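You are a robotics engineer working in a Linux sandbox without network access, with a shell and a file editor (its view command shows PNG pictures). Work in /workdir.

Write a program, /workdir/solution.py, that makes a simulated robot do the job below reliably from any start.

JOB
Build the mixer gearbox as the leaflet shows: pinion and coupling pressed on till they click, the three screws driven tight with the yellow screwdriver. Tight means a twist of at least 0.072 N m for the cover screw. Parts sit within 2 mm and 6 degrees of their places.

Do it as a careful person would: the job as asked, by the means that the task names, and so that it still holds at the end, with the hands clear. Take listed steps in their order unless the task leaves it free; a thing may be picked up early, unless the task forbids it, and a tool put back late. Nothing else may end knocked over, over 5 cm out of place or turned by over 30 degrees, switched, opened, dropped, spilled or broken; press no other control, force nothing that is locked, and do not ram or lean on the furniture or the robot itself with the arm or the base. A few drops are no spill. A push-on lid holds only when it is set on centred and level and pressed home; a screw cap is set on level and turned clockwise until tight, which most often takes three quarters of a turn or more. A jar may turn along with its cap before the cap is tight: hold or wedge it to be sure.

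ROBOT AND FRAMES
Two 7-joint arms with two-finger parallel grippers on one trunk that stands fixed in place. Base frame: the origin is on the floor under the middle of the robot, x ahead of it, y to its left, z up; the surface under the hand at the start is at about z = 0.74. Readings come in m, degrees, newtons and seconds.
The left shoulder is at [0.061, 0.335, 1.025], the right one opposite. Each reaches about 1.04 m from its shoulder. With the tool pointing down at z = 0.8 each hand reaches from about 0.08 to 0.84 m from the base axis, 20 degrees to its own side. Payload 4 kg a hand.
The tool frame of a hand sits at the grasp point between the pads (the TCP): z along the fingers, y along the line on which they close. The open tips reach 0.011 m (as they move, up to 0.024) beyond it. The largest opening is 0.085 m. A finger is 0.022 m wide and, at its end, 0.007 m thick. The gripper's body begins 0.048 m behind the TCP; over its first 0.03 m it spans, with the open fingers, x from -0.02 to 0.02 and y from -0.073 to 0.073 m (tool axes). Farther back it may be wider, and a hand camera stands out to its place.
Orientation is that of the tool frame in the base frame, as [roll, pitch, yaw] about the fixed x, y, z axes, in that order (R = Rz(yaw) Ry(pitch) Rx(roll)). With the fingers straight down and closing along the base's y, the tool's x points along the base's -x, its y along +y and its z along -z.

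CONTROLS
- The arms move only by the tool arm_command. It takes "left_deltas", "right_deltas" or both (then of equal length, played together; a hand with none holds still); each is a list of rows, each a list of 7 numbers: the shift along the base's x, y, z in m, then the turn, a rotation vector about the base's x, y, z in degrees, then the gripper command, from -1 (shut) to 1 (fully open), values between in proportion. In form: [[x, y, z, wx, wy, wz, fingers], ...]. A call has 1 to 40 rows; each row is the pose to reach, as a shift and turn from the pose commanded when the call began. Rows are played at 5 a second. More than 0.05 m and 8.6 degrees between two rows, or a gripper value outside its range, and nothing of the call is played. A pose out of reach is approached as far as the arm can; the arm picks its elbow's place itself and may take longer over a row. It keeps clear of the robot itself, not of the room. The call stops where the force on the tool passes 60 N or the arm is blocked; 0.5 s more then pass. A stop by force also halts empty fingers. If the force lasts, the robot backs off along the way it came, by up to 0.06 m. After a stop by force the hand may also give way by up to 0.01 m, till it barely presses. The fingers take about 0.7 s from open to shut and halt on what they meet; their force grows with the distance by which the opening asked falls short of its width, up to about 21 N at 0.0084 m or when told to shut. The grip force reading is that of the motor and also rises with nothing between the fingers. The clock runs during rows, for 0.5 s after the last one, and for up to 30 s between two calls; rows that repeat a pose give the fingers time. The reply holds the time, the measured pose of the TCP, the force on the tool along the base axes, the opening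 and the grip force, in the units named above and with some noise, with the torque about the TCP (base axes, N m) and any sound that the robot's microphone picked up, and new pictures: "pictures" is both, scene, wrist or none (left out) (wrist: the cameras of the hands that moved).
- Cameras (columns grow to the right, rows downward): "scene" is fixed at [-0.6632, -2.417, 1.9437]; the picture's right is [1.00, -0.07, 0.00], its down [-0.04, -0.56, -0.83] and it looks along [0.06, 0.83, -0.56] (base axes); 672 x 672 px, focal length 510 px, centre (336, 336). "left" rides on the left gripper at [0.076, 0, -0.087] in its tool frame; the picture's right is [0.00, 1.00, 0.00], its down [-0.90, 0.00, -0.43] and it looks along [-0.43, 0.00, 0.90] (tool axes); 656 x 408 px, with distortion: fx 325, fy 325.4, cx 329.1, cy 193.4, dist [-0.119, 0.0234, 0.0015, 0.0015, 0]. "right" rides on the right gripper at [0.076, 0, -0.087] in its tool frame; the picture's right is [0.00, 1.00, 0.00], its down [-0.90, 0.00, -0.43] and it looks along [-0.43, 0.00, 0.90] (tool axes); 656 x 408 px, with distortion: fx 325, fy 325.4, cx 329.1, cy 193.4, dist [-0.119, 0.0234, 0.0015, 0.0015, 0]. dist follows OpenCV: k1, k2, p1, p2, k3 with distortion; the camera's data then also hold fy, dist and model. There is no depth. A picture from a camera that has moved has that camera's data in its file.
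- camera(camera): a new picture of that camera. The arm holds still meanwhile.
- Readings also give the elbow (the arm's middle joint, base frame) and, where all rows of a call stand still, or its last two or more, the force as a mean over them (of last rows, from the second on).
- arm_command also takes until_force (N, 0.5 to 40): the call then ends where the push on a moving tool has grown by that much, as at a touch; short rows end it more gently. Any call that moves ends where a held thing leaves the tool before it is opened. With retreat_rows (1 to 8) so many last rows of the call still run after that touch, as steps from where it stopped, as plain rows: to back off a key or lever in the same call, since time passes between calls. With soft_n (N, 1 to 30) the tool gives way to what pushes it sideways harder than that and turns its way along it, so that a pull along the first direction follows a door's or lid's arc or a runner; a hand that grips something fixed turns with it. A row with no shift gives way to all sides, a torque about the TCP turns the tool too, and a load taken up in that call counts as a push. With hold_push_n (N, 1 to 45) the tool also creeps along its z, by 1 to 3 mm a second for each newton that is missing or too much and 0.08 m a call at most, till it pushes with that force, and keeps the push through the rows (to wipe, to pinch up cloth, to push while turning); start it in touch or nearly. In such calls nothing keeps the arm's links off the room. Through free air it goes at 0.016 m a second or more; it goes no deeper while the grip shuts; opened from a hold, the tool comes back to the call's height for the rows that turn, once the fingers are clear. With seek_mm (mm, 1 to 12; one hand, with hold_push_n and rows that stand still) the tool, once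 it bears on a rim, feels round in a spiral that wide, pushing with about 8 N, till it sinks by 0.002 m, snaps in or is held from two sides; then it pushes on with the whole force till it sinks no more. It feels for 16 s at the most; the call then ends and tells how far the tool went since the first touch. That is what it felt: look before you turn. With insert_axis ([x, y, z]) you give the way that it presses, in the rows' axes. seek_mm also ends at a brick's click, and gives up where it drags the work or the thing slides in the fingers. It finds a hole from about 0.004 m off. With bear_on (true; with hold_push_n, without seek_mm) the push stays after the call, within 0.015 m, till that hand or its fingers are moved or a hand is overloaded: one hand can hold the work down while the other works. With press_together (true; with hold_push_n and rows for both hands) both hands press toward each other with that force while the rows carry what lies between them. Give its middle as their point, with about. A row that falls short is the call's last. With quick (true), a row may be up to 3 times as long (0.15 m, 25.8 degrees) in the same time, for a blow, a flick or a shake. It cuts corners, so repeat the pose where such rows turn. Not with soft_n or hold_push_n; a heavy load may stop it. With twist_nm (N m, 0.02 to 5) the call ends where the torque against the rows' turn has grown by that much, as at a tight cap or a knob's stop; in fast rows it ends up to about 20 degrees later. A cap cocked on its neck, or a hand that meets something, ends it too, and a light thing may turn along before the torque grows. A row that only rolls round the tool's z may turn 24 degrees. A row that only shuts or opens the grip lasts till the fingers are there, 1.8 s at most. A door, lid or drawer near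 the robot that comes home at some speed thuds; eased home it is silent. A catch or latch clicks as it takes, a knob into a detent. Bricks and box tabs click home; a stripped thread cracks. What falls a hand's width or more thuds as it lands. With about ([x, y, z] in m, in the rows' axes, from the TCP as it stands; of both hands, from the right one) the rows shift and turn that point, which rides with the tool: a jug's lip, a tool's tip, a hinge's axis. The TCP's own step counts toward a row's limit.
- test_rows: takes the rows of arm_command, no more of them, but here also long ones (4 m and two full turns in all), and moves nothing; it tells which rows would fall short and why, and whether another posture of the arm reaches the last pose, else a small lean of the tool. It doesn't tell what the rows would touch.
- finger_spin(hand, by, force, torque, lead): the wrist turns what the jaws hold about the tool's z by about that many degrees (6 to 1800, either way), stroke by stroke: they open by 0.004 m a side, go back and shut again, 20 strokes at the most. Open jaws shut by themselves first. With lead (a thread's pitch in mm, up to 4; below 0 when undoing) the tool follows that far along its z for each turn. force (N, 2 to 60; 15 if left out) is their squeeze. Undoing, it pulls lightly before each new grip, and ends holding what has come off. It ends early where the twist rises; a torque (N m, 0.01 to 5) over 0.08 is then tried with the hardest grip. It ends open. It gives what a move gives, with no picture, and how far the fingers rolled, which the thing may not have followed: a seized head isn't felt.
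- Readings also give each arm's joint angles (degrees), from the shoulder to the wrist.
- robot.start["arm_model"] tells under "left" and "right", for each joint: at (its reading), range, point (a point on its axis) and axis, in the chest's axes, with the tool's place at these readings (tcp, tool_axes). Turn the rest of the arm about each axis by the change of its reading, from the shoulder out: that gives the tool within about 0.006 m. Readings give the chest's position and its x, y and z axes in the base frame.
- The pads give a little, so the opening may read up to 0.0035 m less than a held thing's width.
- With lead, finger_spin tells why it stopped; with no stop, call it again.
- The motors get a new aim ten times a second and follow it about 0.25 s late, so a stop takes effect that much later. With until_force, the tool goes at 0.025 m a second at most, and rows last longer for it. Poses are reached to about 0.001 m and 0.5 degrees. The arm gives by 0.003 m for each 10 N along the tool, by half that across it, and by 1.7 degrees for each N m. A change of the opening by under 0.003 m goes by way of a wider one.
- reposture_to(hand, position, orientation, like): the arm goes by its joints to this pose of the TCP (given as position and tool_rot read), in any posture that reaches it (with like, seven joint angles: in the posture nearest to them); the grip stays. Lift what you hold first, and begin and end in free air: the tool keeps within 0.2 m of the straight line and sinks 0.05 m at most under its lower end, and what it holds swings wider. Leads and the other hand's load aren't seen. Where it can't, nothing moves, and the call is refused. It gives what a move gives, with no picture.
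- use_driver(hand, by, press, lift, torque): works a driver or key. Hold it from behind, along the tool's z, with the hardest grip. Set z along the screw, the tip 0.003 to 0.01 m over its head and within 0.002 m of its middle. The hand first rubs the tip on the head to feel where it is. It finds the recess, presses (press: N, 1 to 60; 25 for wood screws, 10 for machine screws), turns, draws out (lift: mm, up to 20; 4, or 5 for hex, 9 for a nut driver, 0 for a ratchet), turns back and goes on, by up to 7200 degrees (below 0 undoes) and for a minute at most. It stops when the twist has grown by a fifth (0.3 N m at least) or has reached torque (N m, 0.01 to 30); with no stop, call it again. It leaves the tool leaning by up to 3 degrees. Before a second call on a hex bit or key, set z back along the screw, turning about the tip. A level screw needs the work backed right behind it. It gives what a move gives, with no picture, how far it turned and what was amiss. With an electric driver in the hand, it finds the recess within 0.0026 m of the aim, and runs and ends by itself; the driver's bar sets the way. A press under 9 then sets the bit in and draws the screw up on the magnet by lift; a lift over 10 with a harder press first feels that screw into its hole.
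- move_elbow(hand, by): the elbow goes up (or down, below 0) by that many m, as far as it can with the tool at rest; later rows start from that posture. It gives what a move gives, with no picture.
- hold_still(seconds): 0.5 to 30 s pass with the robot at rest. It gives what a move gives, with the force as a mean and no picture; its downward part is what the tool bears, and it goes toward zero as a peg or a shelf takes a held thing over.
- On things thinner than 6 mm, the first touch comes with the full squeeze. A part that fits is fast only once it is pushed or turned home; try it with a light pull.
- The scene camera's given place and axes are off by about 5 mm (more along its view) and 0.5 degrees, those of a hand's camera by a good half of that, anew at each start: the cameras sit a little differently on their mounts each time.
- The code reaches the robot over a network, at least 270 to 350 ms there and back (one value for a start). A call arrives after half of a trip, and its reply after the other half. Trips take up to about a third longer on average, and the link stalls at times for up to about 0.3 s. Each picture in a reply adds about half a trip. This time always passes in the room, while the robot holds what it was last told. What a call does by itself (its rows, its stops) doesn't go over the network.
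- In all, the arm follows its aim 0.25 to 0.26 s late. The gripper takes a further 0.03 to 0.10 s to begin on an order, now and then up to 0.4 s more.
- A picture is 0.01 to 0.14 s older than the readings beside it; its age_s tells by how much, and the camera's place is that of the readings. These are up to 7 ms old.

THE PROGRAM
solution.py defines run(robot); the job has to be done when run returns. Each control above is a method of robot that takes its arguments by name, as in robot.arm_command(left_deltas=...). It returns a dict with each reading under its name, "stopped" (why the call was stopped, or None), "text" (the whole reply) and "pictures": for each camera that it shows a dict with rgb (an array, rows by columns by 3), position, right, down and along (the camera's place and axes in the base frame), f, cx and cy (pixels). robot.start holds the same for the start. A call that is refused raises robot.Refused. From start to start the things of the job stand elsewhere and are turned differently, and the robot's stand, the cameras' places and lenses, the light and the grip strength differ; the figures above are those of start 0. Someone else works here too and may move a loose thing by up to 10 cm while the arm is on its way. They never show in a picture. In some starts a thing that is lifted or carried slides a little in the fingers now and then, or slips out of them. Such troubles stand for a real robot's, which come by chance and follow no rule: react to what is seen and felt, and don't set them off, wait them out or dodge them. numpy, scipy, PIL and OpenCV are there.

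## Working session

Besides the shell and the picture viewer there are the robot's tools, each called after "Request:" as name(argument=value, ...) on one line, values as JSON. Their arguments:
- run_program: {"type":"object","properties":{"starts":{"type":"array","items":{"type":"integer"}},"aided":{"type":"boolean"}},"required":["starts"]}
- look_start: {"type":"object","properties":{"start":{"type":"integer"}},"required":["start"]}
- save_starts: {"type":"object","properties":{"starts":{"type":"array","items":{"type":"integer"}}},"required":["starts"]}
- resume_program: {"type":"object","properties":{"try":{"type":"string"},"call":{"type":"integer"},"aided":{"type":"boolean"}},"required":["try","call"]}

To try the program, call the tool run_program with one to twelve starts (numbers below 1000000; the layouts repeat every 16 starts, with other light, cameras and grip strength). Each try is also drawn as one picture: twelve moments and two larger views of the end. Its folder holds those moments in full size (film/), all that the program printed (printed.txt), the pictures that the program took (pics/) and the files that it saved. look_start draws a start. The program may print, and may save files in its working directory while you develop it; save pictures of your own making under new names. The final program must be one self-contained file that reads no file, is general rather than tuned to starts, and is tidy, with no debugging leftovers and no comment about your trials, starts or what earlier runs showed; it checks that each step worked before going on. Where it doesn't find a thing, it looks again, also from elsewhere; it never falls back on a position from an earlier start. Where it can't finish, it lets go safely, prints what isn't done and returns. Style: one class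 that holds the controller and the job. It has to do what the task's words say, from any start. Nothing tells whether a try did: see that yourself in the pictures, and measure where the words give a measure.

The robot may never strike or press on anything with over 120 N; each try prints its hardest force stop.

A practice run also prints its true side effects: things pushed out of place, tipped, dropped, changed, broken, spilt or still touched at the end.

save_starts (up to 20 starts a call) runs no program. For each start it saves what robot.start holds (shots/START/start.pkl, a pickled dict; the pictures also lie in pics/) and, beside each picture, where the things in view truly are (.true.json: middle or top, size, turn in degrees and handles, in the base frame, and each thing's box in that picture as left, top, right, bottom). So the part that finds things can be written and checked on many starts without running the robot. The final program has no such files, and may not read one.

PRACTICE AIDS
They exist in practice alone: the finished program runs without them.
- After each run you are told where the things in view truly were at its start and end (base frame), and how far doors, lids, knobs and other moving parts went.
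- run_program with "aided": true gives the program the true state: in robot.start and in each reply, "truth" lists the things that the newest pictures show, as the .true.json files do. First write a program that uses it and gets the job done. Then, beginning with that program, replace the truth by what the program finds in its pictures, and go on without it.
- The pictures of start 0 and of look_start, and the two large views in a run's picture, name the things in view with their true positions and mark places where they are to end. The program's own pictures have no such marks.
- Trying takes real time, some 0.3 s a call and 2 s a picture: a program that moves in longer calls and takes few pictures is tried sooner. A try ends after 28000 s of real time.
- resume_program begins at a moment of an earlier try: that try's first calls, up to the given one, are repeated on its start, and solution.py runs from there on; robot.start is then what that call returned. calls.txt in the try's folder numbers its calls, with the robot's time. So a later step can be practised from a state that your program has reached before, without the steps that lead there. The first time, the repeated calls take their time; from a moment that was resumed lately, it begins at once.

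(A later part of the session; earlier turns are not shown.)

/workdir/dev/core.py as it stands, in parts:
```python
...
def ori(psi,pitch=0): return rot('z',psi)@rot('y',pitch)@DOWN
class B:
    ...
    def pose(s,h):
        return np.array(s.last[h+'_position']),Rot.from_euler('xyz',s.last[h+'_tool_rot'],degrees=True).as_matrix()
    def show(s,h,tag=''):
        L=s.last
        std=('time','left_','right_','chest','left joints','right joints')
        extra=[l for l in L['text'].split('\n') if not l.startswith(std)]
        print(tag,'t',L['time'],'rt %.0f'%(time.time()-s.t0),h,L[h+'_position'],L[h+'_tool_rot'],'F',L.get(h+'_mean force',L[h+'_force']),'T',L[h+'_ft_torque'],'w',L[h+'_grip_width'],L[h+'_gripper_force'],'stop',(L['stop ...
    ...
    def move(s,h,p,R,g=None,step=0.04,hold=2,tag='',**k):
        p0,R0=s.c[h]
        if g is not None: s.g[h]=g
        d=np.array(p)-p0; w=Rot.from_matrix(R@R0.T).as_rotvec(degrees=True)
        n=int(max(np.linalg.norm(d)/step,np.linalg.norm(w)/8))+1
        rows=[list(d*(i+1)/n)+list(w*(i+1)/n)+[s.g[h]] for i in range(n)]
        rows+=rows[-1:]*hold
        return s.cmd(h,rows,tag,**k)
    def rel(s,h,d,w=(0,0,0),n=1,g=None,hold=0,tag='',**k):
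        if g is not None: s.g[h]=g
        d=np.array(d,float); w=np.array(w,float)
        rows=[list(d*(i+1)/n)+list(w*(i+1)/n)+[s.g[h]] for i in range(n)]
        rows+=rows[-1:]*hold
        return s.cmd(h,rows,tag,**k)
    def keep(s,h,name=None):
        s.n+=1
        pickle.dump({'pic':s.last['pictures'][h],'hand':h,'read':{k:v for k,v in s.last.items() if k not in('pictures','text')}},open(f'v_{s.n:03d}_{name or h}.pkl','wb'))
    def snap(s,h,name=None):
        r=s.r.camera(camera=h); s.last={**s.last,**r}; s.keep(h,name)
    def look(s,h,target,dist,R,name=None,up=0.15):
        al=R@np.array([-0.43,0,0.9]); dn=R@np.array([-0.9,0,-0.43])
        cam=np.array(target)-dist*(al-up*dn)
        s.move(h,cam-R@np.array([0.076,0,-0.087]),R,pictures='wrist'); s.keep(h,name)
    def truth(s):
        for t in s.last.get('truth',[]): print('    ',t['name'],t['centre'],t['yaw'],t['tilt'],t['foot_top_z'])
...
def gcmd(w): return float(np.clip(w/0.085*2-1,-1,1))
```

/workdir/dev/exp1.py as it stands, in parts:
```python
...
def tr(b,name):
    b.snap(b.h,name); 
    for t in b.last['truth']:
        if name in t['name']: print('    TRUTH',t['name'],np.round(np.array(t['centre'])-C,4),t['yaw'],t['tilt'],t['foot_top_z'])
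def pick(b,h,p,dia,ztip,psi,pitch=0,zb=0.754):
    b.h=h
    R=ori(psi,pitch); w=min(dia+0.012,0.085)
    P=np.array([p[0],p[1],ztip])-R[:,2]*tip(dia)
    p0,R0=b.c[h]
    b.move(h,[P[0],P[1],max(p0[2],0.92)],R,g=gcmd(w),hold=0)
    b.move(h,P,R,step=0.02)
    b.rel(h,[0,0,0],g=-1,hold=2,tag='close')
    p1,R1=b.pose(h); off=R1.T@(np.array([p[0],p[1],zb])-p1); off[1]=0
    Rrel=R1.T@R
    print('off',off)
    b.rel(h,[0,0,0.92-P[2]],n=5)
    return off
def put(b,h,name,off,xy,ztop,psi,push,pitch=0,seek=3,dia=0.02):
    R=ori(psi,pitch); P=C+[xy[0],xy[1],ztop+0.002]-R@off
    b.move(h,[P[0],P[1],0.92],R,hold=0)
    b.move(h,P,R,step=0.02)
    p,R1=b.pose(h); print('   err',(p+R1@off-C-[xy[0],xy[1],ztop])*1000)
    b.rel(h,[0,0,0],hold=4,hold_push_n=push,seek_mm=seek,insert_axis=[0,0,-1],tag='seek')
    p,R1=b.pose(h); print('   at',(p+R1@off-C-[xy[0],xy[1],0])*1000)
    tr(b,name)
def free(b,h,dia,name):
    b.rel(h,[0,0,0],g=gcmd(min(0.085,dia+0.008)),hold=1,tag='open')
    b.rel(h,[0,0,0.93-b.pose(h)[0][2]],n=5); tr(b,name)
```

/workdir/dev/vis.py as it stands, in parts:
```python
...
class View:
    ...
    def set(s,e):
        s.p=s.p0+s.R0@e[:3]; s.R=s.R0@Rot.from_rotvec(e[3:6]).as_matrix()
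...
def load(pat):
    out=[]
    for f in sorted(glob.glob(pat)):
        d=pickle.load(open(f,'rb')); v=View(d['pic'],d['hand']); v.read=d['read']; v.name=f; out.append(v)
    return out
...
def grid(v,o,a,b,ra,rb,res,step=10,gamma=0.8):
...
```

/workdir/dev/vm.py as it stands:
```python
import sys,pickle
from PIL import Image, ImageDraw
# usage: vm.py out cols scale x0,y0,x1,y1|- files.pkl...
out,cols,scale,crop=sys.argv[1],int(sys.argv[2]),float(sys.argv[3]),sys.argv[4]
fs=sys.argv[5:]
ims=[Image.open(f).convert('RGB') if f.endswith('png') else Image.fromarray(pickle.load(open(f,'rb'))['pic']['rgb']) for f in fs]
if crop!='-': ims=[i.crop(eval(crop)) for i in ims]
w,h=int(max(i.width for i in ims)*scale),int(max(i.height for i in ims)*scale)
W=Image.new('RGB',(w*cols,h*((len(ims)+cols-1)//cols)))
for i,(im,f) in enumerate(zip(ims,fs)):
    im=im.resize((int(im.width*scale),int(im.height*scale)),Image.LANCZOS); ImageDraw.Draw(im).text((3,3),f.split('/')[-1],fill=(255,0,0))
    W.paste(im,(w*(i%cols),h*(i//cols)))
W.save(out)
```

```bash
cd /workdir; tail -3 runs/007_start13/calls.txt; python3 - <<'EOF'
s=open('/workdir/dev/exp1.py').read()
s=s.replace("    b.move(h,P,R,step=0.02)\n    b.rel(h,[0,0,0],g=-1","    b.move(h,P+[0,0,0.03],R); b.c[h]=b.pose(h); b.move(h,P,R,step=0.01)\n    b.rel(h,[0,0,0],g=-1")
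s=s.replace("    b.move(h,P,R,step=0.02)\n    p,R1","    b.move(h,P+[0,0,0.01],R); b.c[h]=b.pose(h); b.move(h,P,R,step=0.01)\n    p,R1")
open('/workdir/dev/exp1.py','w').write(s)
EOF
cat > solution.py <<'EOF'
import sys; sys.path.insert(0,'/workdir/dev')
from exp1 import *
def run(robot):
    b=B(robot); h='left'
    b.move(h,[0.6,0.22,1.0],ori(0),pictures='wrist'); b.keep(h); b.truth()
    t=[t for t in b.last['truth'] if t['name']=='short bush'][0]
    off=pick(b,h,t['centre'],0.012,0.756,90); put(b,h,'short',off,[0,-0.010],0.850,90,8); free(b,h,0.012,'short')
    b.move(h,[0.4,0.4,1.05],ori(45))
    h='right'; b.h=h
    a=np.radians(-84); u=np.array([np.cos(a),np.sin(a),0]); c=np.array([0.619,-0.345,0.764])
    g=c-0.005*u
    off=pick(b,h,g,0.04,0.771,-84,zb=0.764)
    b.snap(h,'cover')
    put(b,h,'cover',off,[0,0.006],0.861,-90,8); free(b,h,0.04,'cover')
    b.look(h,[0.59,-0.1,0.85],0.18,ori(0),'done')
EOF
```

```text
77 192.0 s arm_command
78 194.6 s arm_command
79 195.0 s camera
```

Request:
resume_program(try="runs/007_start13", call=79, aided=true)

```text
start 13: the program ran to its end; ended at 276 s after 30 calls; force stops 2, the hardest at 65 N; side effects: none; picture: runs/008_start13/film.png
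truly, at the start (base frame, m): white gear middle [0.41, 0.094, 0.763], turned 37.0 degrees; blue gear middle [0.555, 0.097, 0.767], turned -95.0 degrees; black gear middle [0.49, 0.235, 0.78], turned 20.0 degrees; long bush middle [0.554, 0.226, 0.763], turned -113.0 degrees; short bush middle [0.643, 0.226, 0.759], turned 170.0 degrees; ball bearing middle [0.405, -0.08, 0.759], turned 117.0 degrees; gearbox cover middle [0.619, -0.345, 0.772], turned -84.0 degrees; brass pinion middle [0.716, -0.01, 0.763], turned -41.0 degrees; cover screw middle [0.696, -0.178, 0.763], turned -41.0 degrees; cover screw middle [0.686, -0.035, 0.763], turned 57.0 degrees; cover screw middle [0.502, -0.393, 0.763], turned 146.0 degrees; drive coupling middle [0.409, -0.203, 0.764], turned 40.0 degrees; gear case middle [0.59, -0.1, 0.802], turned -90.0 degrees; cross screwdriver middle [0.46, -0.365, 0.769], turned -90.0 degrees; green work board middle [0.565, -0.1, 0.752], turned -90.0 degrees; leaflet middle [0.858, -0.157, 0.873], turned -87.0 degrees
truly, at the end (base frame, m): white gear middle [0.59, -0.078, 0.819], turned 38.0 degrees; blue gear middle [0.59, -0.11, 0.823], turned -98.0 degrees; black gear middle [0.59, -0.146, 0.836], turned 25.0 degrees; long bush middle [0.697, -0.044, 0.76], turned 130.0 degrees; short bush middle [0.627, -0.133, 0.814], turned -78.0 degrees; ball bearing middle [0.411, -0.066, 0.759], turned 134.0 degrees; gearbox cover middle [0.589, -0.101, 0.855], turned -90.0 degrees; brass pinion middle [0.59, -0.048, 0.819], turned -130.0 degrees; cover screw middle [0.696, -0.178, 0.763], turned -41.0 degrees; cover screw middle [0.686, -0.035, 0.763], turned 57.0 degrees; drive coupling middle [0.409, -0.203, 0.764], turned 40.0 degrees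; gear case middle [0.59, -0.1, 0.802], turned -90.0 degrees; green work board middle [0.565, -0.1, 0.752], turned -90.0 degrees; leaflet middle [0.858, -0.157, 0.873], turned -87.0 degrees; cross screwdriver middle [0.46, -0.365, 0.769], turned -90.0 degrees
, 0.04] w 0.0199 0.0 stop  []
    TRUTH short bush [ 0.037 -0.034  0.814] -78.0 90 [0.806, 0.822]
 t 230.3 rt 30 left [0.3985, 0.4008, 1.0537] [-179.8, 0.0, -135.1] F [-0.49, 0.52, 0.34] T [-0.01, -0.02, 0.0] w 0.0199 0.0 stop  []
 t 233.1 rt 31 right [0.6186, -0.3414, 1.0488] [-179.8, 0.0, 96.0] F [0.0, -0.5, -0.3] T [0.01, 0.01, 0.02] w 0.0523 0.1 stop  []
 t 236.3 rt 33 right [0.6179, -0.34, 0.8249] [-179.9, 0.1, 96.0] F [0.07, -0.06, -0.31] T [0.02, -0.02, 0.0] w 0.0523 0.0 stop  []
 t 238.4 rt 34 right [0.6192, -0.339, 0.7928] [-179.9, 0.1, 96.0] F [-0.07, 0.3, -0.11] T [0.03, -0.01, 0.03] w 0.0523 0.0 stop  []
close t 240.3 rt 36 right [0.6187, -0.3392, 0.7928] [-179.9, 0.1, 96.1] F [0.04, -0.07, 0.04] T [-0.05, -0.07, 0.0] w 0.0387 21.3 stop  []
off [-0.00074878  0.          0.02880185]
 t 242.2 rt 37 right [0.6193, -0.3409, 0.9186] [-179.8, 0.0, 96.0] F [0.3, -0.9, -2.3] T [0.01, 0.0, -0.03] w 0.0387 21.8 stop  []
 t 245.0 rt 41 right [0.5871, -0.0928, 0.9208] [179.8, 0.2, 90.2] F [0.2, -0.5, -1.1] T [0.04, 0.03, -0.05] w 0.0387 21.6 stop  []
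 t 246.5 rt 42 right [0.5885, -0.0923, 0.9024] [179.7, 0.0, 90.2] F [0.25, 0.11, -1.96] T [0.0, 0.04, -0.01] w 0.0387 21.1 stop  []
 t 248.2 rt 43 right [0.5908, -0.0935, 0.8896] [-179.8, 0.0, 89.7] F [-0.01, 0.23, -1.53] T [0.01, -0.01, -0.04] w 0.0387 22.6 stop  []
   err [ 0.69554358 -0.24824357 -0.20167123]
seek t 266.4 rt 81 right [0.5881, -0.0938, 0.874] [179.4, 0.7, 90.2] F [0.61, -1.25, 5.57] T [0.02, -0.1, 0.42] w 0.039 21.6 stop  ['the right tool went since the first touch: [-0.0024, -0.0002, -0.0017]']
   at [ -1.59455339  -0.89951774 845.21102974]
    TRUTH gearbox cover [-0.002 -0.001  0.855] -90.0 1 [0.847, 0.864]
    TRUTH cover screw [ 0.106 -0.078  0.763] -41.0 0 [0.754, 0.772]
    TRUTH cover screw [0.096 0.065 0.763] 57.0 0 [0.754, 0.772]
open t 269.4 rt 86 right [0.5889, -0.0939, 0.8743] [179.4, 0.7, 90.1] F [0.14, 0.16, -0.52] T [0.0, -0.02, 0.01] w 0.0485 0.0 stop  []
 t 271.2 rt 88 right [0.5846, -0.0915, 0.925] [179.8, 0.6, 90.6] F [0.3, -0.4, -0.3] T [0.03, 0.01, 0.0] w 0.0485 0.0 stop  []
    TRUTH gearbox cover [-0.001 -0.001  0.855] -90.0 0 [0.847, 0.863]
    TRUTH cover screw [ 0.106 -0.078  0.763] -41.0 0 [0.754, 0.772]
    TRUTH cover screw [0.096 0.065 0.763] 57.0 0 [0.754, 0.772]
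    TRUTH cover screw [-0.088 -0.293  0.763] 146.0 0 [0.754, 0.772]
 t 275.5 rt 91 right [0.6082, -0.0964, 0.9307] [-179.5, -0.1, -179.6] F [0.0, -0.12, 0.23] T [0.0, -0.01, 0.0] w 0.0485 0.1 stop  []
```

```bash
cd /workdir; head -40 runs/008_start13/printed.txt | cut -c1-420; cd runs/008_start13;  python3 ../../dev/vm.py /tmp/a.png 3 0.9 - v_*.pkl
```

```text
 t 191.5 rt 3 left [0.6023, 0.2168, 0.9957] [179.9, 0.1, 180.0] F [-0.05, 0.45, 0.39] T [0.0, -0.01, -0.01] w 0.0852 0.0 stop  []
     white gear [0.59, -0.078, 0.819] 38.0 0 [0.81, 0.827]
     blue gear [0.59, -0.11, 0.823] -95.0 0 [0.81, 0.836]
     black gear [0.589, -0.146, 0.836] 34.0 0 [0.81, 0.861]
     long bush [0.697, -0.044, 0.76] 130.0 90 [0.752, 0.768]
     short bush [0.627, -0.134, 0.814] -78.0 90 [0.806, 0.822]
     ball bearing [0.411, -0.066, 0.759] 134.0 0 [0.754, 0.764]
     gearbox cover [0.619, -0.345, 0.772] -84.0 0 [0.764, 0.78]
     brass pinion [0.59, -0.048, 0.819] -131.0 0 [0.81, 0.828]
     cover screw [0.696, -0.178, 0.763] -41.0 0 [0.754, 0.772]
     cover screw [0.686, -0.035, 0.763] 57.0 0 [0.754, 0.772]
     cover screw [0.502, -0.393, 0.763] 146.0 0 [0.754, 0.772]
     drive coupling [0.409, -0.203, 0.764] 40.0 0 [0.754, 0.775]
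     cross screwdriver [0.46, -0.365, 0.769] -90.0 0 [0.754, 0.785]
     gear case [0.59, -0.1, 0.802] -90.0 0 [0.754, 0.85]
     green work board [0.565, -0.1, 0.752] -90.0 0 [0.74, 0.764]
 t 194.9 rt 5 left [0.6202, -0.054, 0.9971] [180.0, -0.1, -109.9] F [1.0, 0.4, -0.2] T [0.0, 0.03, 0.0] w 0.0238 0.0 stop  ['left hand out of reach, approached as far as the arm can: row 10 (row 10: joint 4 at its end (1 is at the shoulder); short by 0.02 m and 5.0 degrees)']
 t 197.5 rt 8 left [0.6283, -0.1184, 0.8501] [-179.4, 0.1, -91.5] F [-1.9, 20.6, 37.8] T [0.56, 0.8, -0.49] w 0.0256 4.3 stop  ['left hand out of reach, approached as far as the arm can: row 6 (row 6: joint 4 at its end (1 is at the shoulder); short by 0.012 m and 1.0 degrees)']
 t 198.9 rt 10 left [0.6282, -0.1173, 0.8499] [-179.8, 0.0, -91.4] F [1.6, 3.0, 3.2] T [0.06, 0.05, -0.05] w 0.0284 0.1 stop stopped in row 3 (left hand): the force on the tool passed i []
close t 200.8 rt 12 left [0.6298, -0.1188, 0.8494] [-179.5, -0.1, -91.2] F [-0.23, 0.46, 0.65] T [0.0, -0.03, 0.0] w 0.0001 17.8 stop  []
off [0.01508878 0.         0.0954012 ]
 t 202.3 rt 13 left [0.6292, -0.1175, 0.8672] [-179.1, -0.3, -91.2] F [-1.0, 1.1, 0.7] T [0.02, -0.02, 0.0] w 0.0001 17.6 stop  ['left hand out of reach, approached as far as the arm can: row 1 (row 1: joint 4 at its end (1 is at the shoulder); short by 0.01 m and 0.0 degrees)']
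 t 204.7 rt 14 left [0.5918, -0.0941, 0.9195] [-179.9, -0.2, -90.2] F [-0.7, 0.4, -0.8] T [0.0, -0.01, -0.03] w 0.0001 17.6 stop  []
 t 206.1 rt 15 left [0.593, -0.0947, 0.9571] [-179.8, -0.2, -90.2] F [0.05, 0.31, 1.17] T [0.01, 0.05, -0.02] w 0.0001 17.7 stop  []
 t 208.1 rt 17 left [0.5878, -0.0957, 0.9475] [179.8, 0.1, -89.7] F [0.09, 0.03, -0.02] T [-0.01, 0.0, -0.01] w 0.0001 17.3 stop  []
   err [-2.4548754  -0.62378831  2.07319605]
seek t 220.9 rt 23 left [0.5881, -0.0957, 0.8671] [179.8, 0.1, -89.7] F [0.15, -0.06, -0.07] T [0.0, -0.02, 0.0] w 0.0001 17.7 stop  []
   at [-2.15487540e+00 -6.23788313e-01  7.71673196e+02]
    TRUTH short bush [ 0.037 -0.034  0.814] -78.0 90 [0.806, 0.822]
open t 223.7 rt 26 left [0.5878, -0.0957, 0.8679] [179.8, 0.1, -89.7] F [0.02, -0.14, 0.0] T [-0.01, 0.0, -0.03] w 0.0199 0.0 stop  []
 t 225.6 rt 27 left [0.5896, -0.0948, 0.9297] [179.8, 0.1, -89.7] F [0.7, 0.6, -0.1] T [-0.04, 0.04, 0.04] w 0.0199 0.0 stop  []
    TRUTH short bush [ 0.037 -0.034  0.814] -78.0 90 [0.806, 0.822]
 t 230.3 rt 30 left [0.3985, 0.4008, 1.0537] [-179.8, 0.0, -135.1] F [-0.49, 0.52, 0.34] T [-0.01, -0.02, 0.0] w 0.0199 0.0 stop  []
 t 233.1 rt 31 right [0.6186, -0.3414, 1.0488] [-179.8, 0.0, 96.0] F [0.0, -0.5, -0.3] T [0.01, 0.01, 0.02] w 0.0523 0.1 stop  []
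 t 236.3 rt 33 right [0.6179, -0.34, 0.8249] [-179.9, 0.1, 96.0] F [0.07, -0.06, -0.31] T [0.02, -0.02, 0.0] w 0.0523 0.0 stop  []
 t 238.4 rt 34 right [0.6192, -0.339, 0.7928] [-179.9, 0.1, 96.0] F [-0.07, 0.3, -0.11] T [0.03, -0.01, 0.03] w 0.0523 0.0 stop  []
close t 240.3 rt 36 right [0.6187, -0.3392, 0.7928] [-179.9, 0.1, 96.1] F [0.04, -0.07, 0.04] T [-0.05, -0.07, 0.0] w 0.0387 21.3 stop  []
off [-0.00074878  0.          0.02880185]
 t 242.2 rt 37 right [0.6193, -0.3409, 0.9186] [-179.8, 0.0, 96.0] F [0.3, -0.9, -2.3] T [0.01, 0.0, -0.03] w 0.0387 21.8 stop  []
 t 245.0 rt 41 right [0.5871, -0.0928, 0.9208] [179.8, 0.2, 90.2] F [0.2, -0.5, -1.1] T [0.04, 0.03, -0.05] w 0.0387 21.6 stop  []
```

View /tmp/a.png

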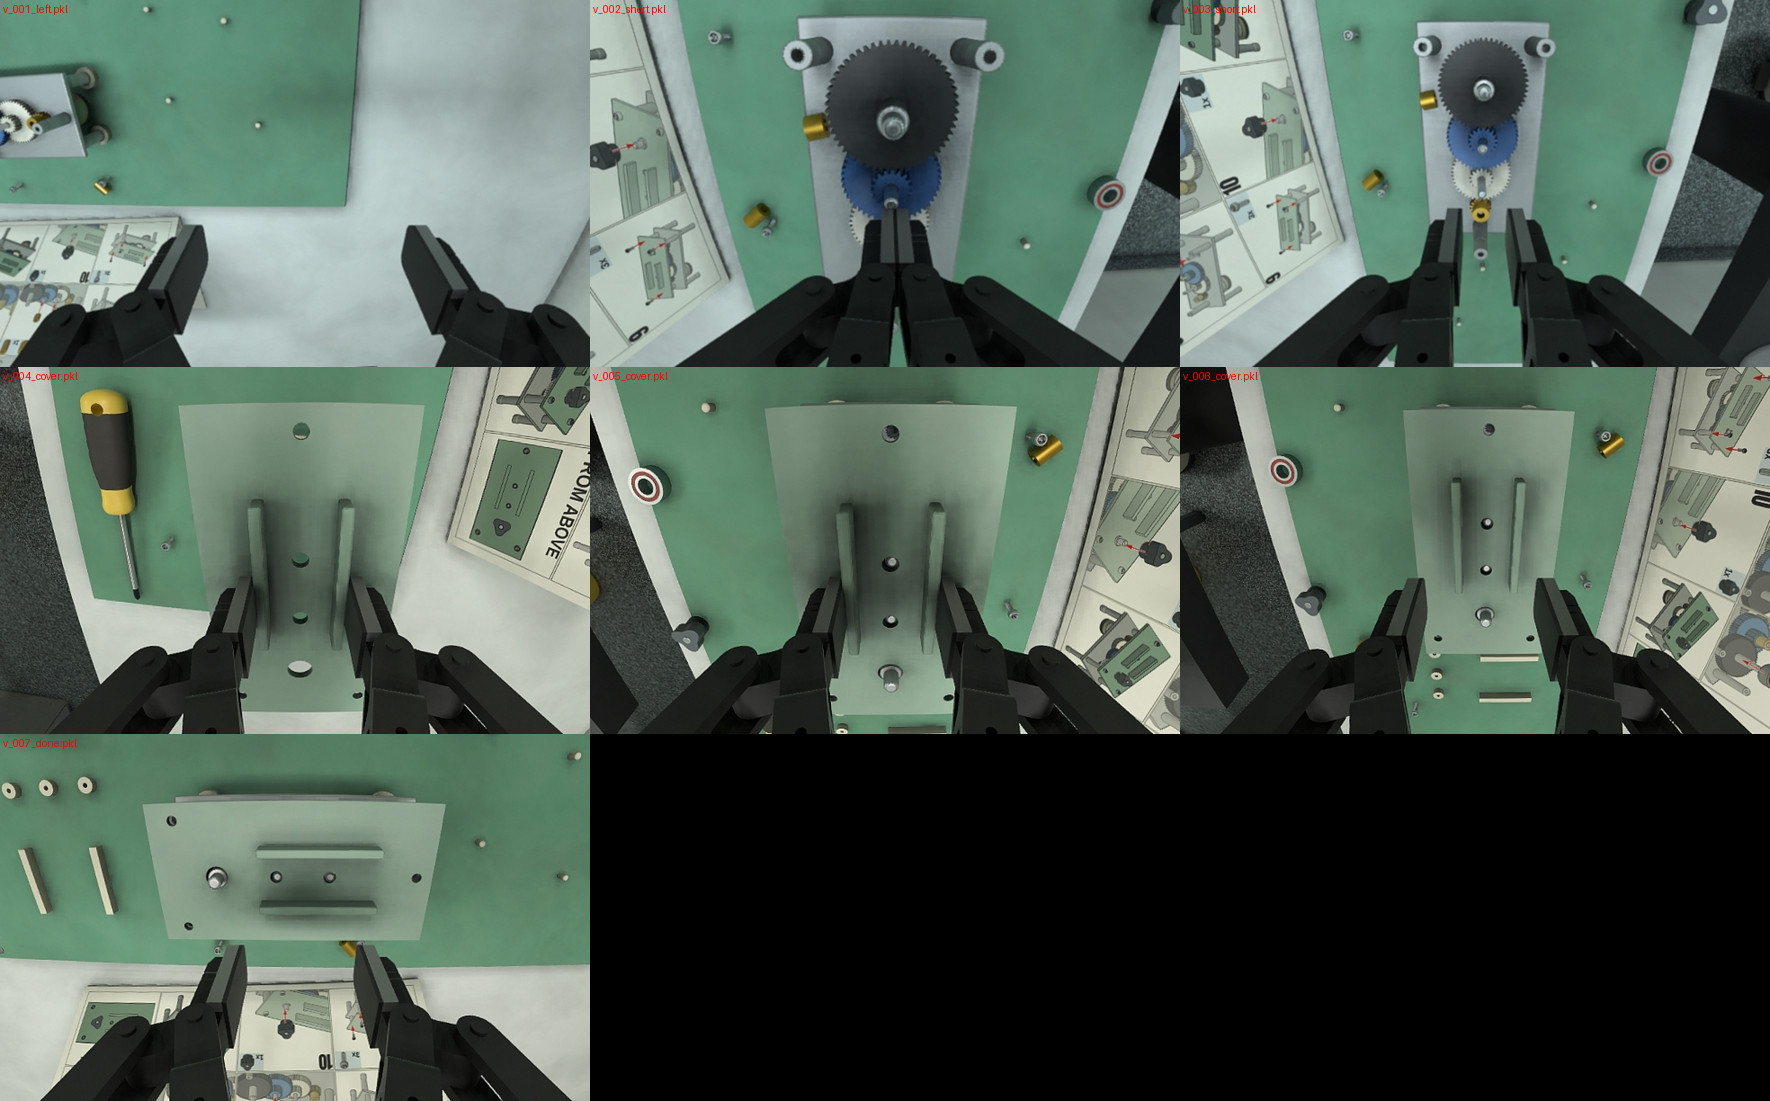

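```bash
cd /workdir
cat > solution.py <<'EOF'
import sys; sys.path.insert(0,'/workdir/dev')
from exp1 import *
def run(robot):
    b=B(robot)
    b.move('left',[0.4,0.4,1.05],ori(45))
    h='right'; b.h=h
    b.look(h,[0.46,-0.365,0.77],0.2,ori(0,10),'driver')
    a=np.radians(-84); u=np.array([np.cos(a),np.sin(a),0]); c=np.array([0.619,-0.345,0.764])
    g=c-0.005*u
    off=pick(b,h,g,0.04,0.771,-84,zb=0.764)
    R=ori(-90); P=C+[0,0.005,0.863]-R@off
    b.move(h,[P[0],P[1],0.92],R); b.c[h]=b.pose(h); b.move(h,P,R,step=0.01)
    b.rel(h,[0,0,0],hold=4,hold_push_n=6,tag='push'); tr(b,'cover')
    free(b,h,0.04,'cover')
    for p,xy in [([0.686,-0.035],[0,0.075]),([0.696,-0.178],[0.034,-0.0695]),([0.502,-0.393],[-0.034,-0.0695])]:
        off=pick(b,h,p,0.009,0.7665,-90)
        b.snap(h,'inhand')
        put(b,h,'screw',off,xy,0.852,-90,6); free(b,h,0.009,'screw')
    b.look(h,[0.59,-0.1,0.85],0.16,ori(0,-20),'done')
EOF
```

```text
(no output)
```

Request:
run_program(starts=[13], aided=true)

```text
start 13: the program ran to its end; ended at 123 s after 57 calls; force stops 0; side effects: none; picture: runs/009_start13/film.png
truly, at the start (base frame, m): white gear middle [0.41, 0.094, 0.763], turned 37.0 degrees; blue gear middle [0.555, 0.097, 0.767], turned -95.0 degrees; black gear middle [0.49, 0.235, 0.78], turned 20.0 degrees; long bush middle [0.554, 0.226, 0.763], turned -113.0 degrees; short bush middle [0.643, 0.226, 0.759], turned 170.0 degrees; ball bearing middle [0.405, -0.08, 0.759], turned 117.0 degrees; gearbox cover middle [0.619, -0.345, 0.772], turned -84.0 degrees; brass pinion middle [0.716, -0.01, 0.763], turned -41.0 degrees; cover screw middle [0.696, -0.178, 0.763], turned -41.0 degrees; cover screw middle [0.686, -0.035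, 0.763], turned 57.0 degrees; cover screw middle [0.502, -0.393, 0.763], turned 146.0 degrees; drive coupling middle [0.409, -0.203, 0.764], turned 40.0 degrees; gear case middle [0.59, -0.1, 0.802], turned -90.0 degrees; cross screwdriver middle [0.46, -0.365, 0.769], turned -90.0 degrees; green work board middle [0.565, -0.1, 0.752], turned -90.0 degrees; leaflet middle [0.858, -0.157, 0.873], turned -87.0 degrees
truly, at the end (base frame, m): white gear middle [0.41, 0.094, 0.763], turned 37.0 degrees; blue gear middle [0.555, 0.097, 0.767], turned -95.0 degrees; black gear middle [0.49, 0.235, 0.78], turned 20.0 degrees; long bush middle [0.554, 0.226, 0.763], turned -113.0 degrees; short bush middle [0.643, 0.226, 0.759], turned 170.0 degrees; ball bearing middle [0.405, -0.08, 0.759], turned 117.0 degrees; gearbox cover middle [0.59, -0.1, 0.855], turned -90.0 degrees; brass pinion middle [0.716, -0.01, 0.763], turned -41.0 degrees; cover screw middle [0.624, -0.169, 0.851], turned -33.0 degrees; cover screw middle [0.59, -0.025, 0.851], turned 66.0 degrees; cover screw middle [0.556, -0.17, 0.851], turned 147.0 degrees; drive coupling middle [0.409, -0.203, 0.764], turned 40.0 degrees; gear case middle [0.59, -0.1, 0.802], turned -90.0 degrees; green work board middle [0.565, -0.1, 0.752], turned -90.0 degrees; leaflet middle [0.858, -0.157, 0.873], turned -87.0 degrees; cross screwdriver middle [0.46, -0.365, 0.769], turned -90.0 degrees
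754, 0.772]
    TRUTH cross screwdriver [-0.13  -0.265  0.769] -90.0 0 [0.754, 0.785]
 t 89.3 rt 95 right [0.5011, -0.3937, 0.9294] [180.0, 0.0, 89.8] F [0.2, -0.1, 0.2] T [-0.04, -0.03, 0.0] w 0.0212 0.1 stop  []
 t 91.2 rt 96 right [0.4998, -0.3962, 0.8221] [-179.9, 0.1, 89.8] F [0.09, 0.28, -0.55] T [0.0, 0.05, -0.02] w 0.0212 0.0 stop  []
 t 93.3 rt 97 right [0.5027, -0.3897, 0.7899] [179.7, 0.1, 90.3] F [0.01, 0.05, -0.62] T [0.0, 0.0, -0.03] w 0.0212 0.0 stop  []
close t 95.2 rt 99 right [0.503, -0.3897, 0.7902] [179.6, 0.1, 90.3] F [-0.19, -0.17, 0.19] T [0.02, 0.02, -0.01] w 0.0096 21.8 stop  []
off [-0.00323153  0.          0.03619771]
 t 97.2 rt 102 right [0.5027, -0.3914, 0.9191] [179.6, 0.1, 90.3] F [-0.6, 0.2, -0.6] T [0.02, 0.01, -0.01] w 0.0096 21.9 stop  []
 t 100.5 rt 105 right [0.5617, -0.1636, 0.9202] [179.7, -0.2, 90.1] F [0.4, -0.2, 0.3] T [0.04, 0.0, 0.01] w 0.0096 21.8 stop  []
 t 102.8 rt 107 right [0.5606, -0.163, 0.898] [179.7, -0.2, 90.1] F [0.06, -0.07, -0.33] T [0.01, -0.01, -0.03] w 0.0096 22.1 stop  []
 t 104.2 rt 108 right [0.555, -0.167, 0.8906] [-179.8, 0.3, 90.2] F [-0.07, -0.03, -0.24] T [0.0, -0.03, -0.01] w 0.0096 22.1 stop  []
   err [-1.11441124 -0.92143756  2.41992577]
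seek t 114.9 rt 131 right [0.5567, -0.1654, 0.8752] [-179.7, -0.1, 89.8] F [-0.26, -0.06, 4.99] T [0.02, -0.06, 0.04] w 0.0089 22.4 stop stopped in row 5 (right hand): it sank and bears again, or i ['the right tool went since the first touch: [0.0013, 0.0012, -0.0078]']
   at [4.99411636e-01 9.32328938e-01 8.38997200e+02]
    TRUTH cover screw [ 0.034 -0.069  0.851] -33.0 0 [0.842, 0.86]
    TRUTH cover screw [0.    0.075 0.851] 66.0 0 [0.842, 0.86]
    TRUTH cover screw [-0.034 -0.07   0.851] 147.0 0 [0.842, 0.86]
    TRUTH cross screwdriver [-0.13  -0.265  0.769] -90.0 0 [0.754, 0.785]
open t 116.9 rt 137 right [0.5567, -0.1655, 0.8752] [-179.6, -0.1, 89.8] F [0.03, 0.02, 0.39] T [-0.02, -0.02, -0.03] w 0.0167 0.0 stop  []
 t 118.8 rt 139 right [0.5559, -0.1651, 0.9294] [-179.6, -0.1, 89.8] F [-0.3, 0.0, 1.2] T [0.04, -0.04, 0.05] w 0.0167 0.1 stop  []
    TRUTH cover screw [ 0.034 -0.069  0.851] -33.0 0 [0.842, 0.86]
    TRUTH cover screw [0.    0.075 0.851] 66.0 0 [0.842, 0.86]
    TRUTH cover screw [-0.034 -0.07   0.851] 147.0 0 [0.842, 0.86]
    TRUTH cross screwdriver [-0.13  -0.265  0.769] -90.0 0 [0.754, 0.785]
 t 123.0 rt 143 right [0.5935, -0.1006, 0.923] [180.0, 20.2, 179.9] F [-0.07, -0.09, -0.29] T [0.0, 0.02, 0.0] w 0.0167 0.1 stop  []
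```

```bash
cd /workdir; grep -v '^ t' runs/009_start13/printed.txt | grep -v '0.763\]' | cut -c1-420; cd runs/009_start13;  python3 ../../dev/vm.py /tmp/a.png 3 1 - v_001* v_004* v_005* v_006* v_011* v_013*; tail -2 calls.txt
```

```text
close t 14.1 rt 8 right [0.6199, -0.3404, 0.7947] [-180.0, -0.1, 95.7] F [-0.14, -0.01, 0.2] T [0.02, 0.02, 0.01] w 0.0388 21.8 stop  []
off [0.00045848 0.         0.03070085]
push t 22.4 rt 14 right [0.5892, -0.0957, 0.8808] [179.8, 0.1, 89.9] F [0.26, -0.14, -1.9] T [-0.03, -0.01, -0.01] w 0.0388 21.8 stop  []
    TRUTH gearbox cover [-0.001  0.     0.858] -90.0 0 [0.85, 0.867]
open t 24.4 rt 16 right [0.5895, -0.0954, 0.8816] [180.0, 0.1, 89.9] F [0.15, 0.0, -0.51] T [0.0, -0.01, 0.01] w 0.0486 0.1 stop  []
    TRUTH gearbox cover [0.    0.    0.855] -90.0 0 [0.847, 0.863]
close t 34.4 rt 24 right [0.685, -0.0335, 0.7921] [180.0, 0.1, 89.9] F [0.51, 0.34, 0.82] T [-0.04, 0.06, -0.02] w 0.009 21.9 stop  []
off [-0.00143175  0.          0.03810256]
   err [1.00813816 2.03431407 1.48837618]
seek t 56.8 rt 61 right [0.5896, -0.024, 0.8788] [-179.9, -0.3, 90.2] F [-0.41, 0.02, 5.51] T [0.01, 0.0, 0.0] w 0.0087 21.5 stop stopped in row 5 (right hand): it sank and bears again, or i ['the right tool went since the first touch: [-0.0017, -0.0024, -0.0095]']
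   at [-4.62199782e-01 -2.32454788e-01  8.40690527e+02]
    TRUTH cover screw [0.    0.075 0.851] 66.0 0 [0.842, 0.86]
    TRUTH cross screwdriver [-0.13  -0.265  0.769] -90.0 0 [0.754, 0.785]
open t 58.8 rt 65 right [0.5895, -0.0241, 0.8787] [-179.9, -0.4, 90.2] F [0.19, -0.14, 0.13] T [0.0, -0.01, 0.0] w 0.0171 0.0 stop  []
    TRUTH cover screw [0.    0.075 0.851] 66.0 0 [0.842, 0.86]
    TRUTH cross screwdriver [-0.13  -0.265  0.769] -90.0 0 [0.754, 0.785]
close t 68.7 rt 71 right [0.6953, -0.176, 0.7925] [179.9, 0.2, 89.8] F [-0.09, -0.07, 0.08] T [-0.02, -0.04, 0.01] w 0.0087 21.2 stop  []
off [-0.00186314  0.          0.03850791]
   err [-1.72233288 -0.59716897  1.9988834 ]
seek t 82.6 rt 88 right [0.624, -0.1671, 0.8802] [179.7, 0.2, 90.3] F [-0.28, -0.33, 4.46] T [-0.04, 0.02, -0.01] w 0.0087 21.8 stop stopped in row 5 (right hand): it sank and bears again, or i ['the right tool went since the first touch: [0.0012, 0.0011, -0.0053]']
   at [2.12082360e-01 4.03536469e-01 8.41699353e+02]
    TRUTH cover screw [ 0.034 -0.069  0.851] -33.0 0 [0.842, 0.86]
    TRUTH cover screw [0.    0.075 0.851] 66.0 0 [0.842, 0.86]
    TRUTH cross screwdriver [-0.13  -0.265  0.769] -90.0 0 [0.754, 0.785]
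open t 84.6 rt 92 right [0.624, -0.1671, 0.8802] [179.7, 0.2, 90.2] F [0.01, 0.16, 0.14] T [0.0, 0.0, 0.05] w 0.0168 0.0 stop  []
    TRUTH cover screw [ 0.034 -0.069  0.851] -33.0 0 [0.842, 0.86]
    TRUTH cover screw [0.    0.075 0.851] 66.0 0 [0.842, 0.86]
    TRUTH cross screwdriver [-0.13  -0.265  0.769] -90.0 0 [0.754, 0.785]
close t 95.2 rt 99 right [0.503, -0.3897, 0.7902] [179.6, 0.1, 90.3] F [-0.19, -0.17, 0.19] T [0.02, 0.02, -0.01] w 0.0096 21.8 stop  []
off [-0.00323153  0.          0.03619771]
   err [-1.11441124 -0.92143756  2.41992577]
seek t 114.9 rt 131 right [0.5567, -0.1654, 0.8752] [-179.7, -0.1, 89.8] F [-0.26, -0.06, 4.99] T [0.02, -0.06, 0.04] w 0.0089 22.4 stop stopped in row 5 (right hand): it sank and bears again, or i ['the right tool went since the first touch: [0.0013, 0.0012, -0.0078]']
   at [4.99411636e-01 9.32328938e-01 8.38997200e+02]
    TRUTH cover screw [ 0.034 -0.069  0.851] -33.0 0 [0.842, 0.86]
    TRUTH cover screw [0.    0.075 0.851] 66.0 0 [0.842, 0.86]
    TRUTH cover screw [-0.034 -0.07   0.851] 147.0 0 [0.842, 0.86]
    TRUTH cross screwdriver [-0.13  -0.265  0.769] -90.0 0 [0.754, 0.785]
open t 116.9 rt 137 right [0.5567, -0.1655, 0.8752] [-179.6, -0.1, 89.8] F [0.03, 0.02, 0.39] T [-0.02, -0.02, -0.03] w 0.0167 0.0 stop  []
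    TRUTH cover screw [ 0.034 -0.069  0.851] -33.0 0 [0.842, 0.86]
    TRUTH cover screw [0.    0.075 0.851] 66.0 0 [0.842, 0.86]
    TRUTH cover screw [-0.034 -0.07   0.851] 147.0 0 [0.842, 0.86]
    TRUTH cross screwdriver [-0.13  -0.265  0.769] -90.0 0 [0.754, 0.785]
56 119.2 s camera
57 123.0 s arm_command
```

View /tmp/a.png

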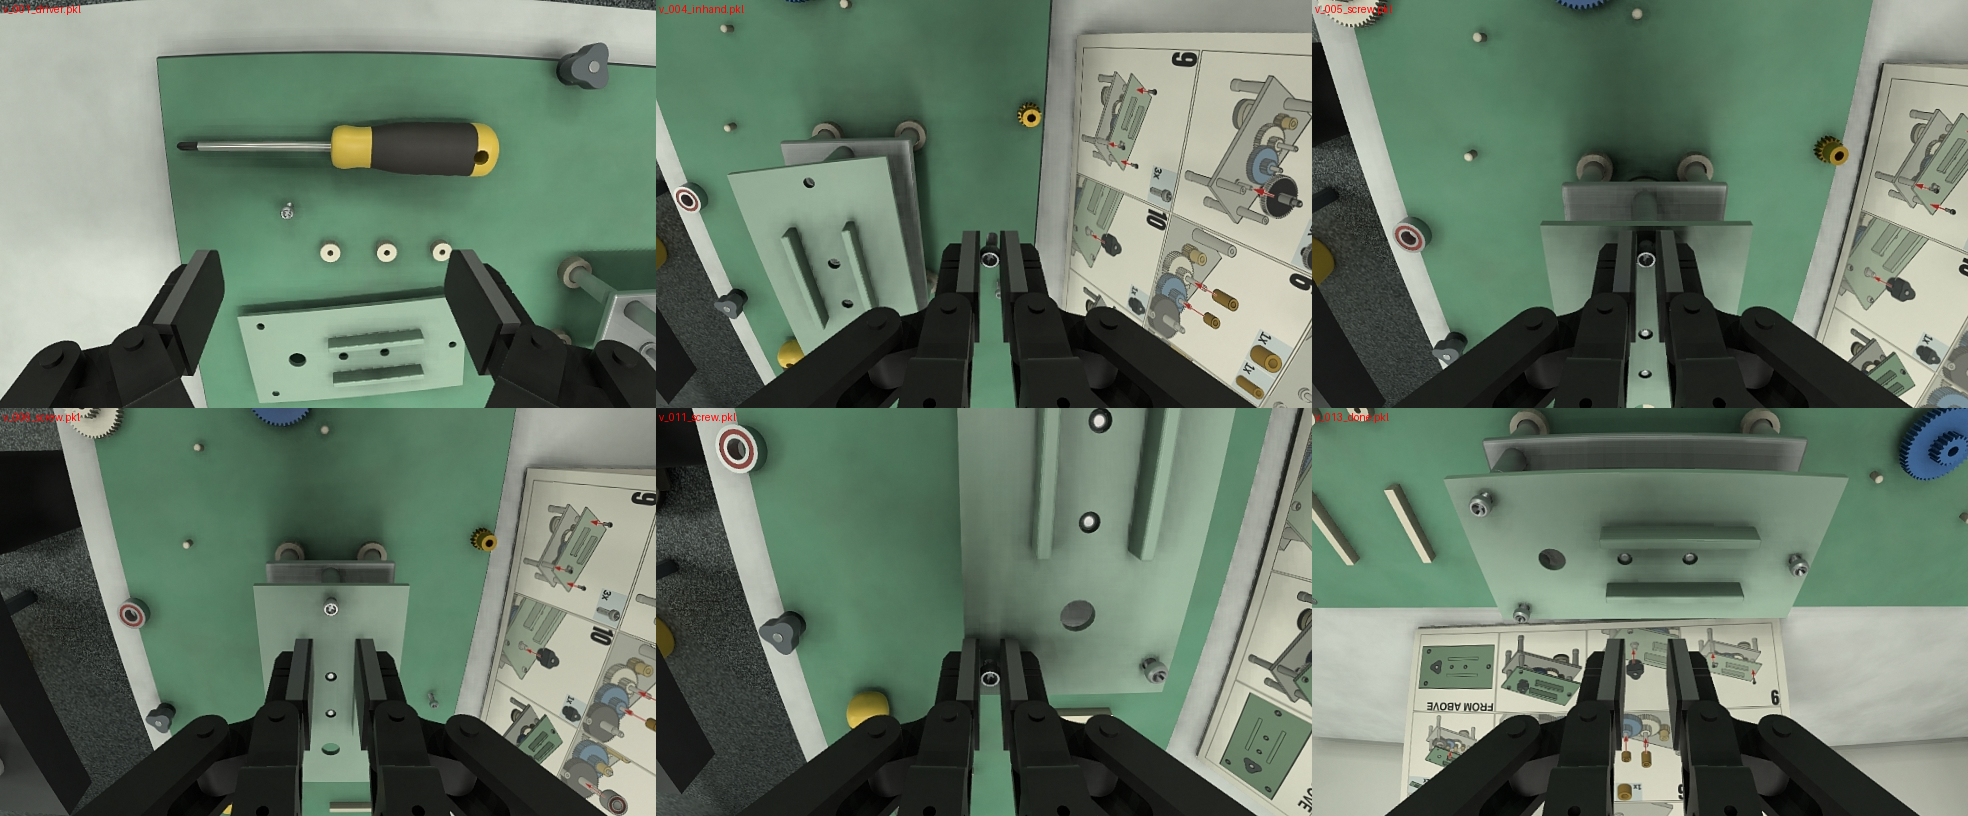

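```bash
cd /workdir; cat > /tmp/t.py <<'EOF'
import sys; sys.path.insert(0,'/workdir/dev')
from vis import *
E=pickle.load(open('/workdir/runs/004_start13/E.pkl','rb'))
V=load('/workdir/runs/009_start13/v_001*.pkl')
for v in V: v.set(E[v.hand])
a=grid(V[0],[.46,-.365,.769],[0,1,0],[1,0,0],(-115,115),(-25,25),0.15)
cv2.imwrite('/tmp/a.png',a[...,::-1])
EOF
python3 /tmp/t.py
cat > dev/exp2.py <<'EOF'
from exp1 import *
def tr2(b,h,name='screw'):
    b.snap(h,name)
    for t in b.last['truth']:
        if name in t['name']: print('    TRUTH',t['name'],np.round(np.array(t['centre'])-C,4),t['yaw'],t['tilt'],t['foot_top_z'],t.get('handles'))
def handover(b):
    R=ori(-270); s=0.085
    butt=np.array([0.46,-0.365+0.102,0.7695]); P=butt-[0,s,0]+[0,0,0.012]
    h='right'
    b.move(h,[0.5,-0.3,0.95],ori(-140),hold=0); b.move(h,P+[0,0,0.1],R,g=gcmd(0.05)); b.move(h,P+[0,0,0.02],R); b.c[h]=b.pose(h); b.move(h,P,R,step=0.005)
    b.rel(h,[0,0,0],g=-1,hold=2,tag='close')
    p1,R1=b.pose(h); ob=R1.T@(butt-p1); ob[1]=0
    b.rel(h,[0,0,0.2],n=8,hold=1); tr2(b,h,'driver')
    Rr=ori(-270,-45); b.move(h,[0.40,-0.08,1.0],Rr); tr2(b,h,'driver')
    p1,R1=b.pose(h); B_=p1+R1@ob; Rl=ori(90,45); ax=Rl[:,2]
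    b.joints=True
    b.move('left',B_-0.06*ax+[0,0.05,0.05],Rl,g=gcmd(0.06)); b.move('left',B_-0.04*ax,Rl); b.c['left']=b.pose('left'); tr2(b,'left','driver')
    b.move('left',B_+0.04*ax,Rl,step=0.008,until_force=6,tag='in')
    b.rel('left',[0,0,0],g=-1,hold=2,tag='close')
    p2,R2=b.pose('left'); ot=R2.T@(B_+0.204*ax-p2); print('tip',ot)
    tr2(b,'left','driver')
    b.rel(h,[0,0,0],g=gcmd(0.06),hold=2,tag='open')
    b.rel(h,-Rr[:,2]*0.08,n=4); b.move(h,[0.4,-0.4,1.05],ori(-200)); tr2(b,'left','driver')
    return np.array([0,0,ot[2]])
EOF
cat > solution.py <<'EOF'
import sys; sys.path.insert(0,'/workdir/dev')
from exp2 import *
def run(robot):
    b=B(robot); b.g['right']=gcmd(0.017)
    ot=handover(b); h='left'
    R=ori(140); P=C+[0,0.075,0.866]-R@ot
    b.move(h,P+[-0.1,0.05,0.04],R); b.last=robot.move_elbow(hand=h,by=0.3); b.show(h)
    b.move(h,P+[0,0,0.015],R); b.c[h]=b.pose(h); b.move(h,P,R,step=0.005); tr2(b,h)
EOF
```

```text
(no output)
```

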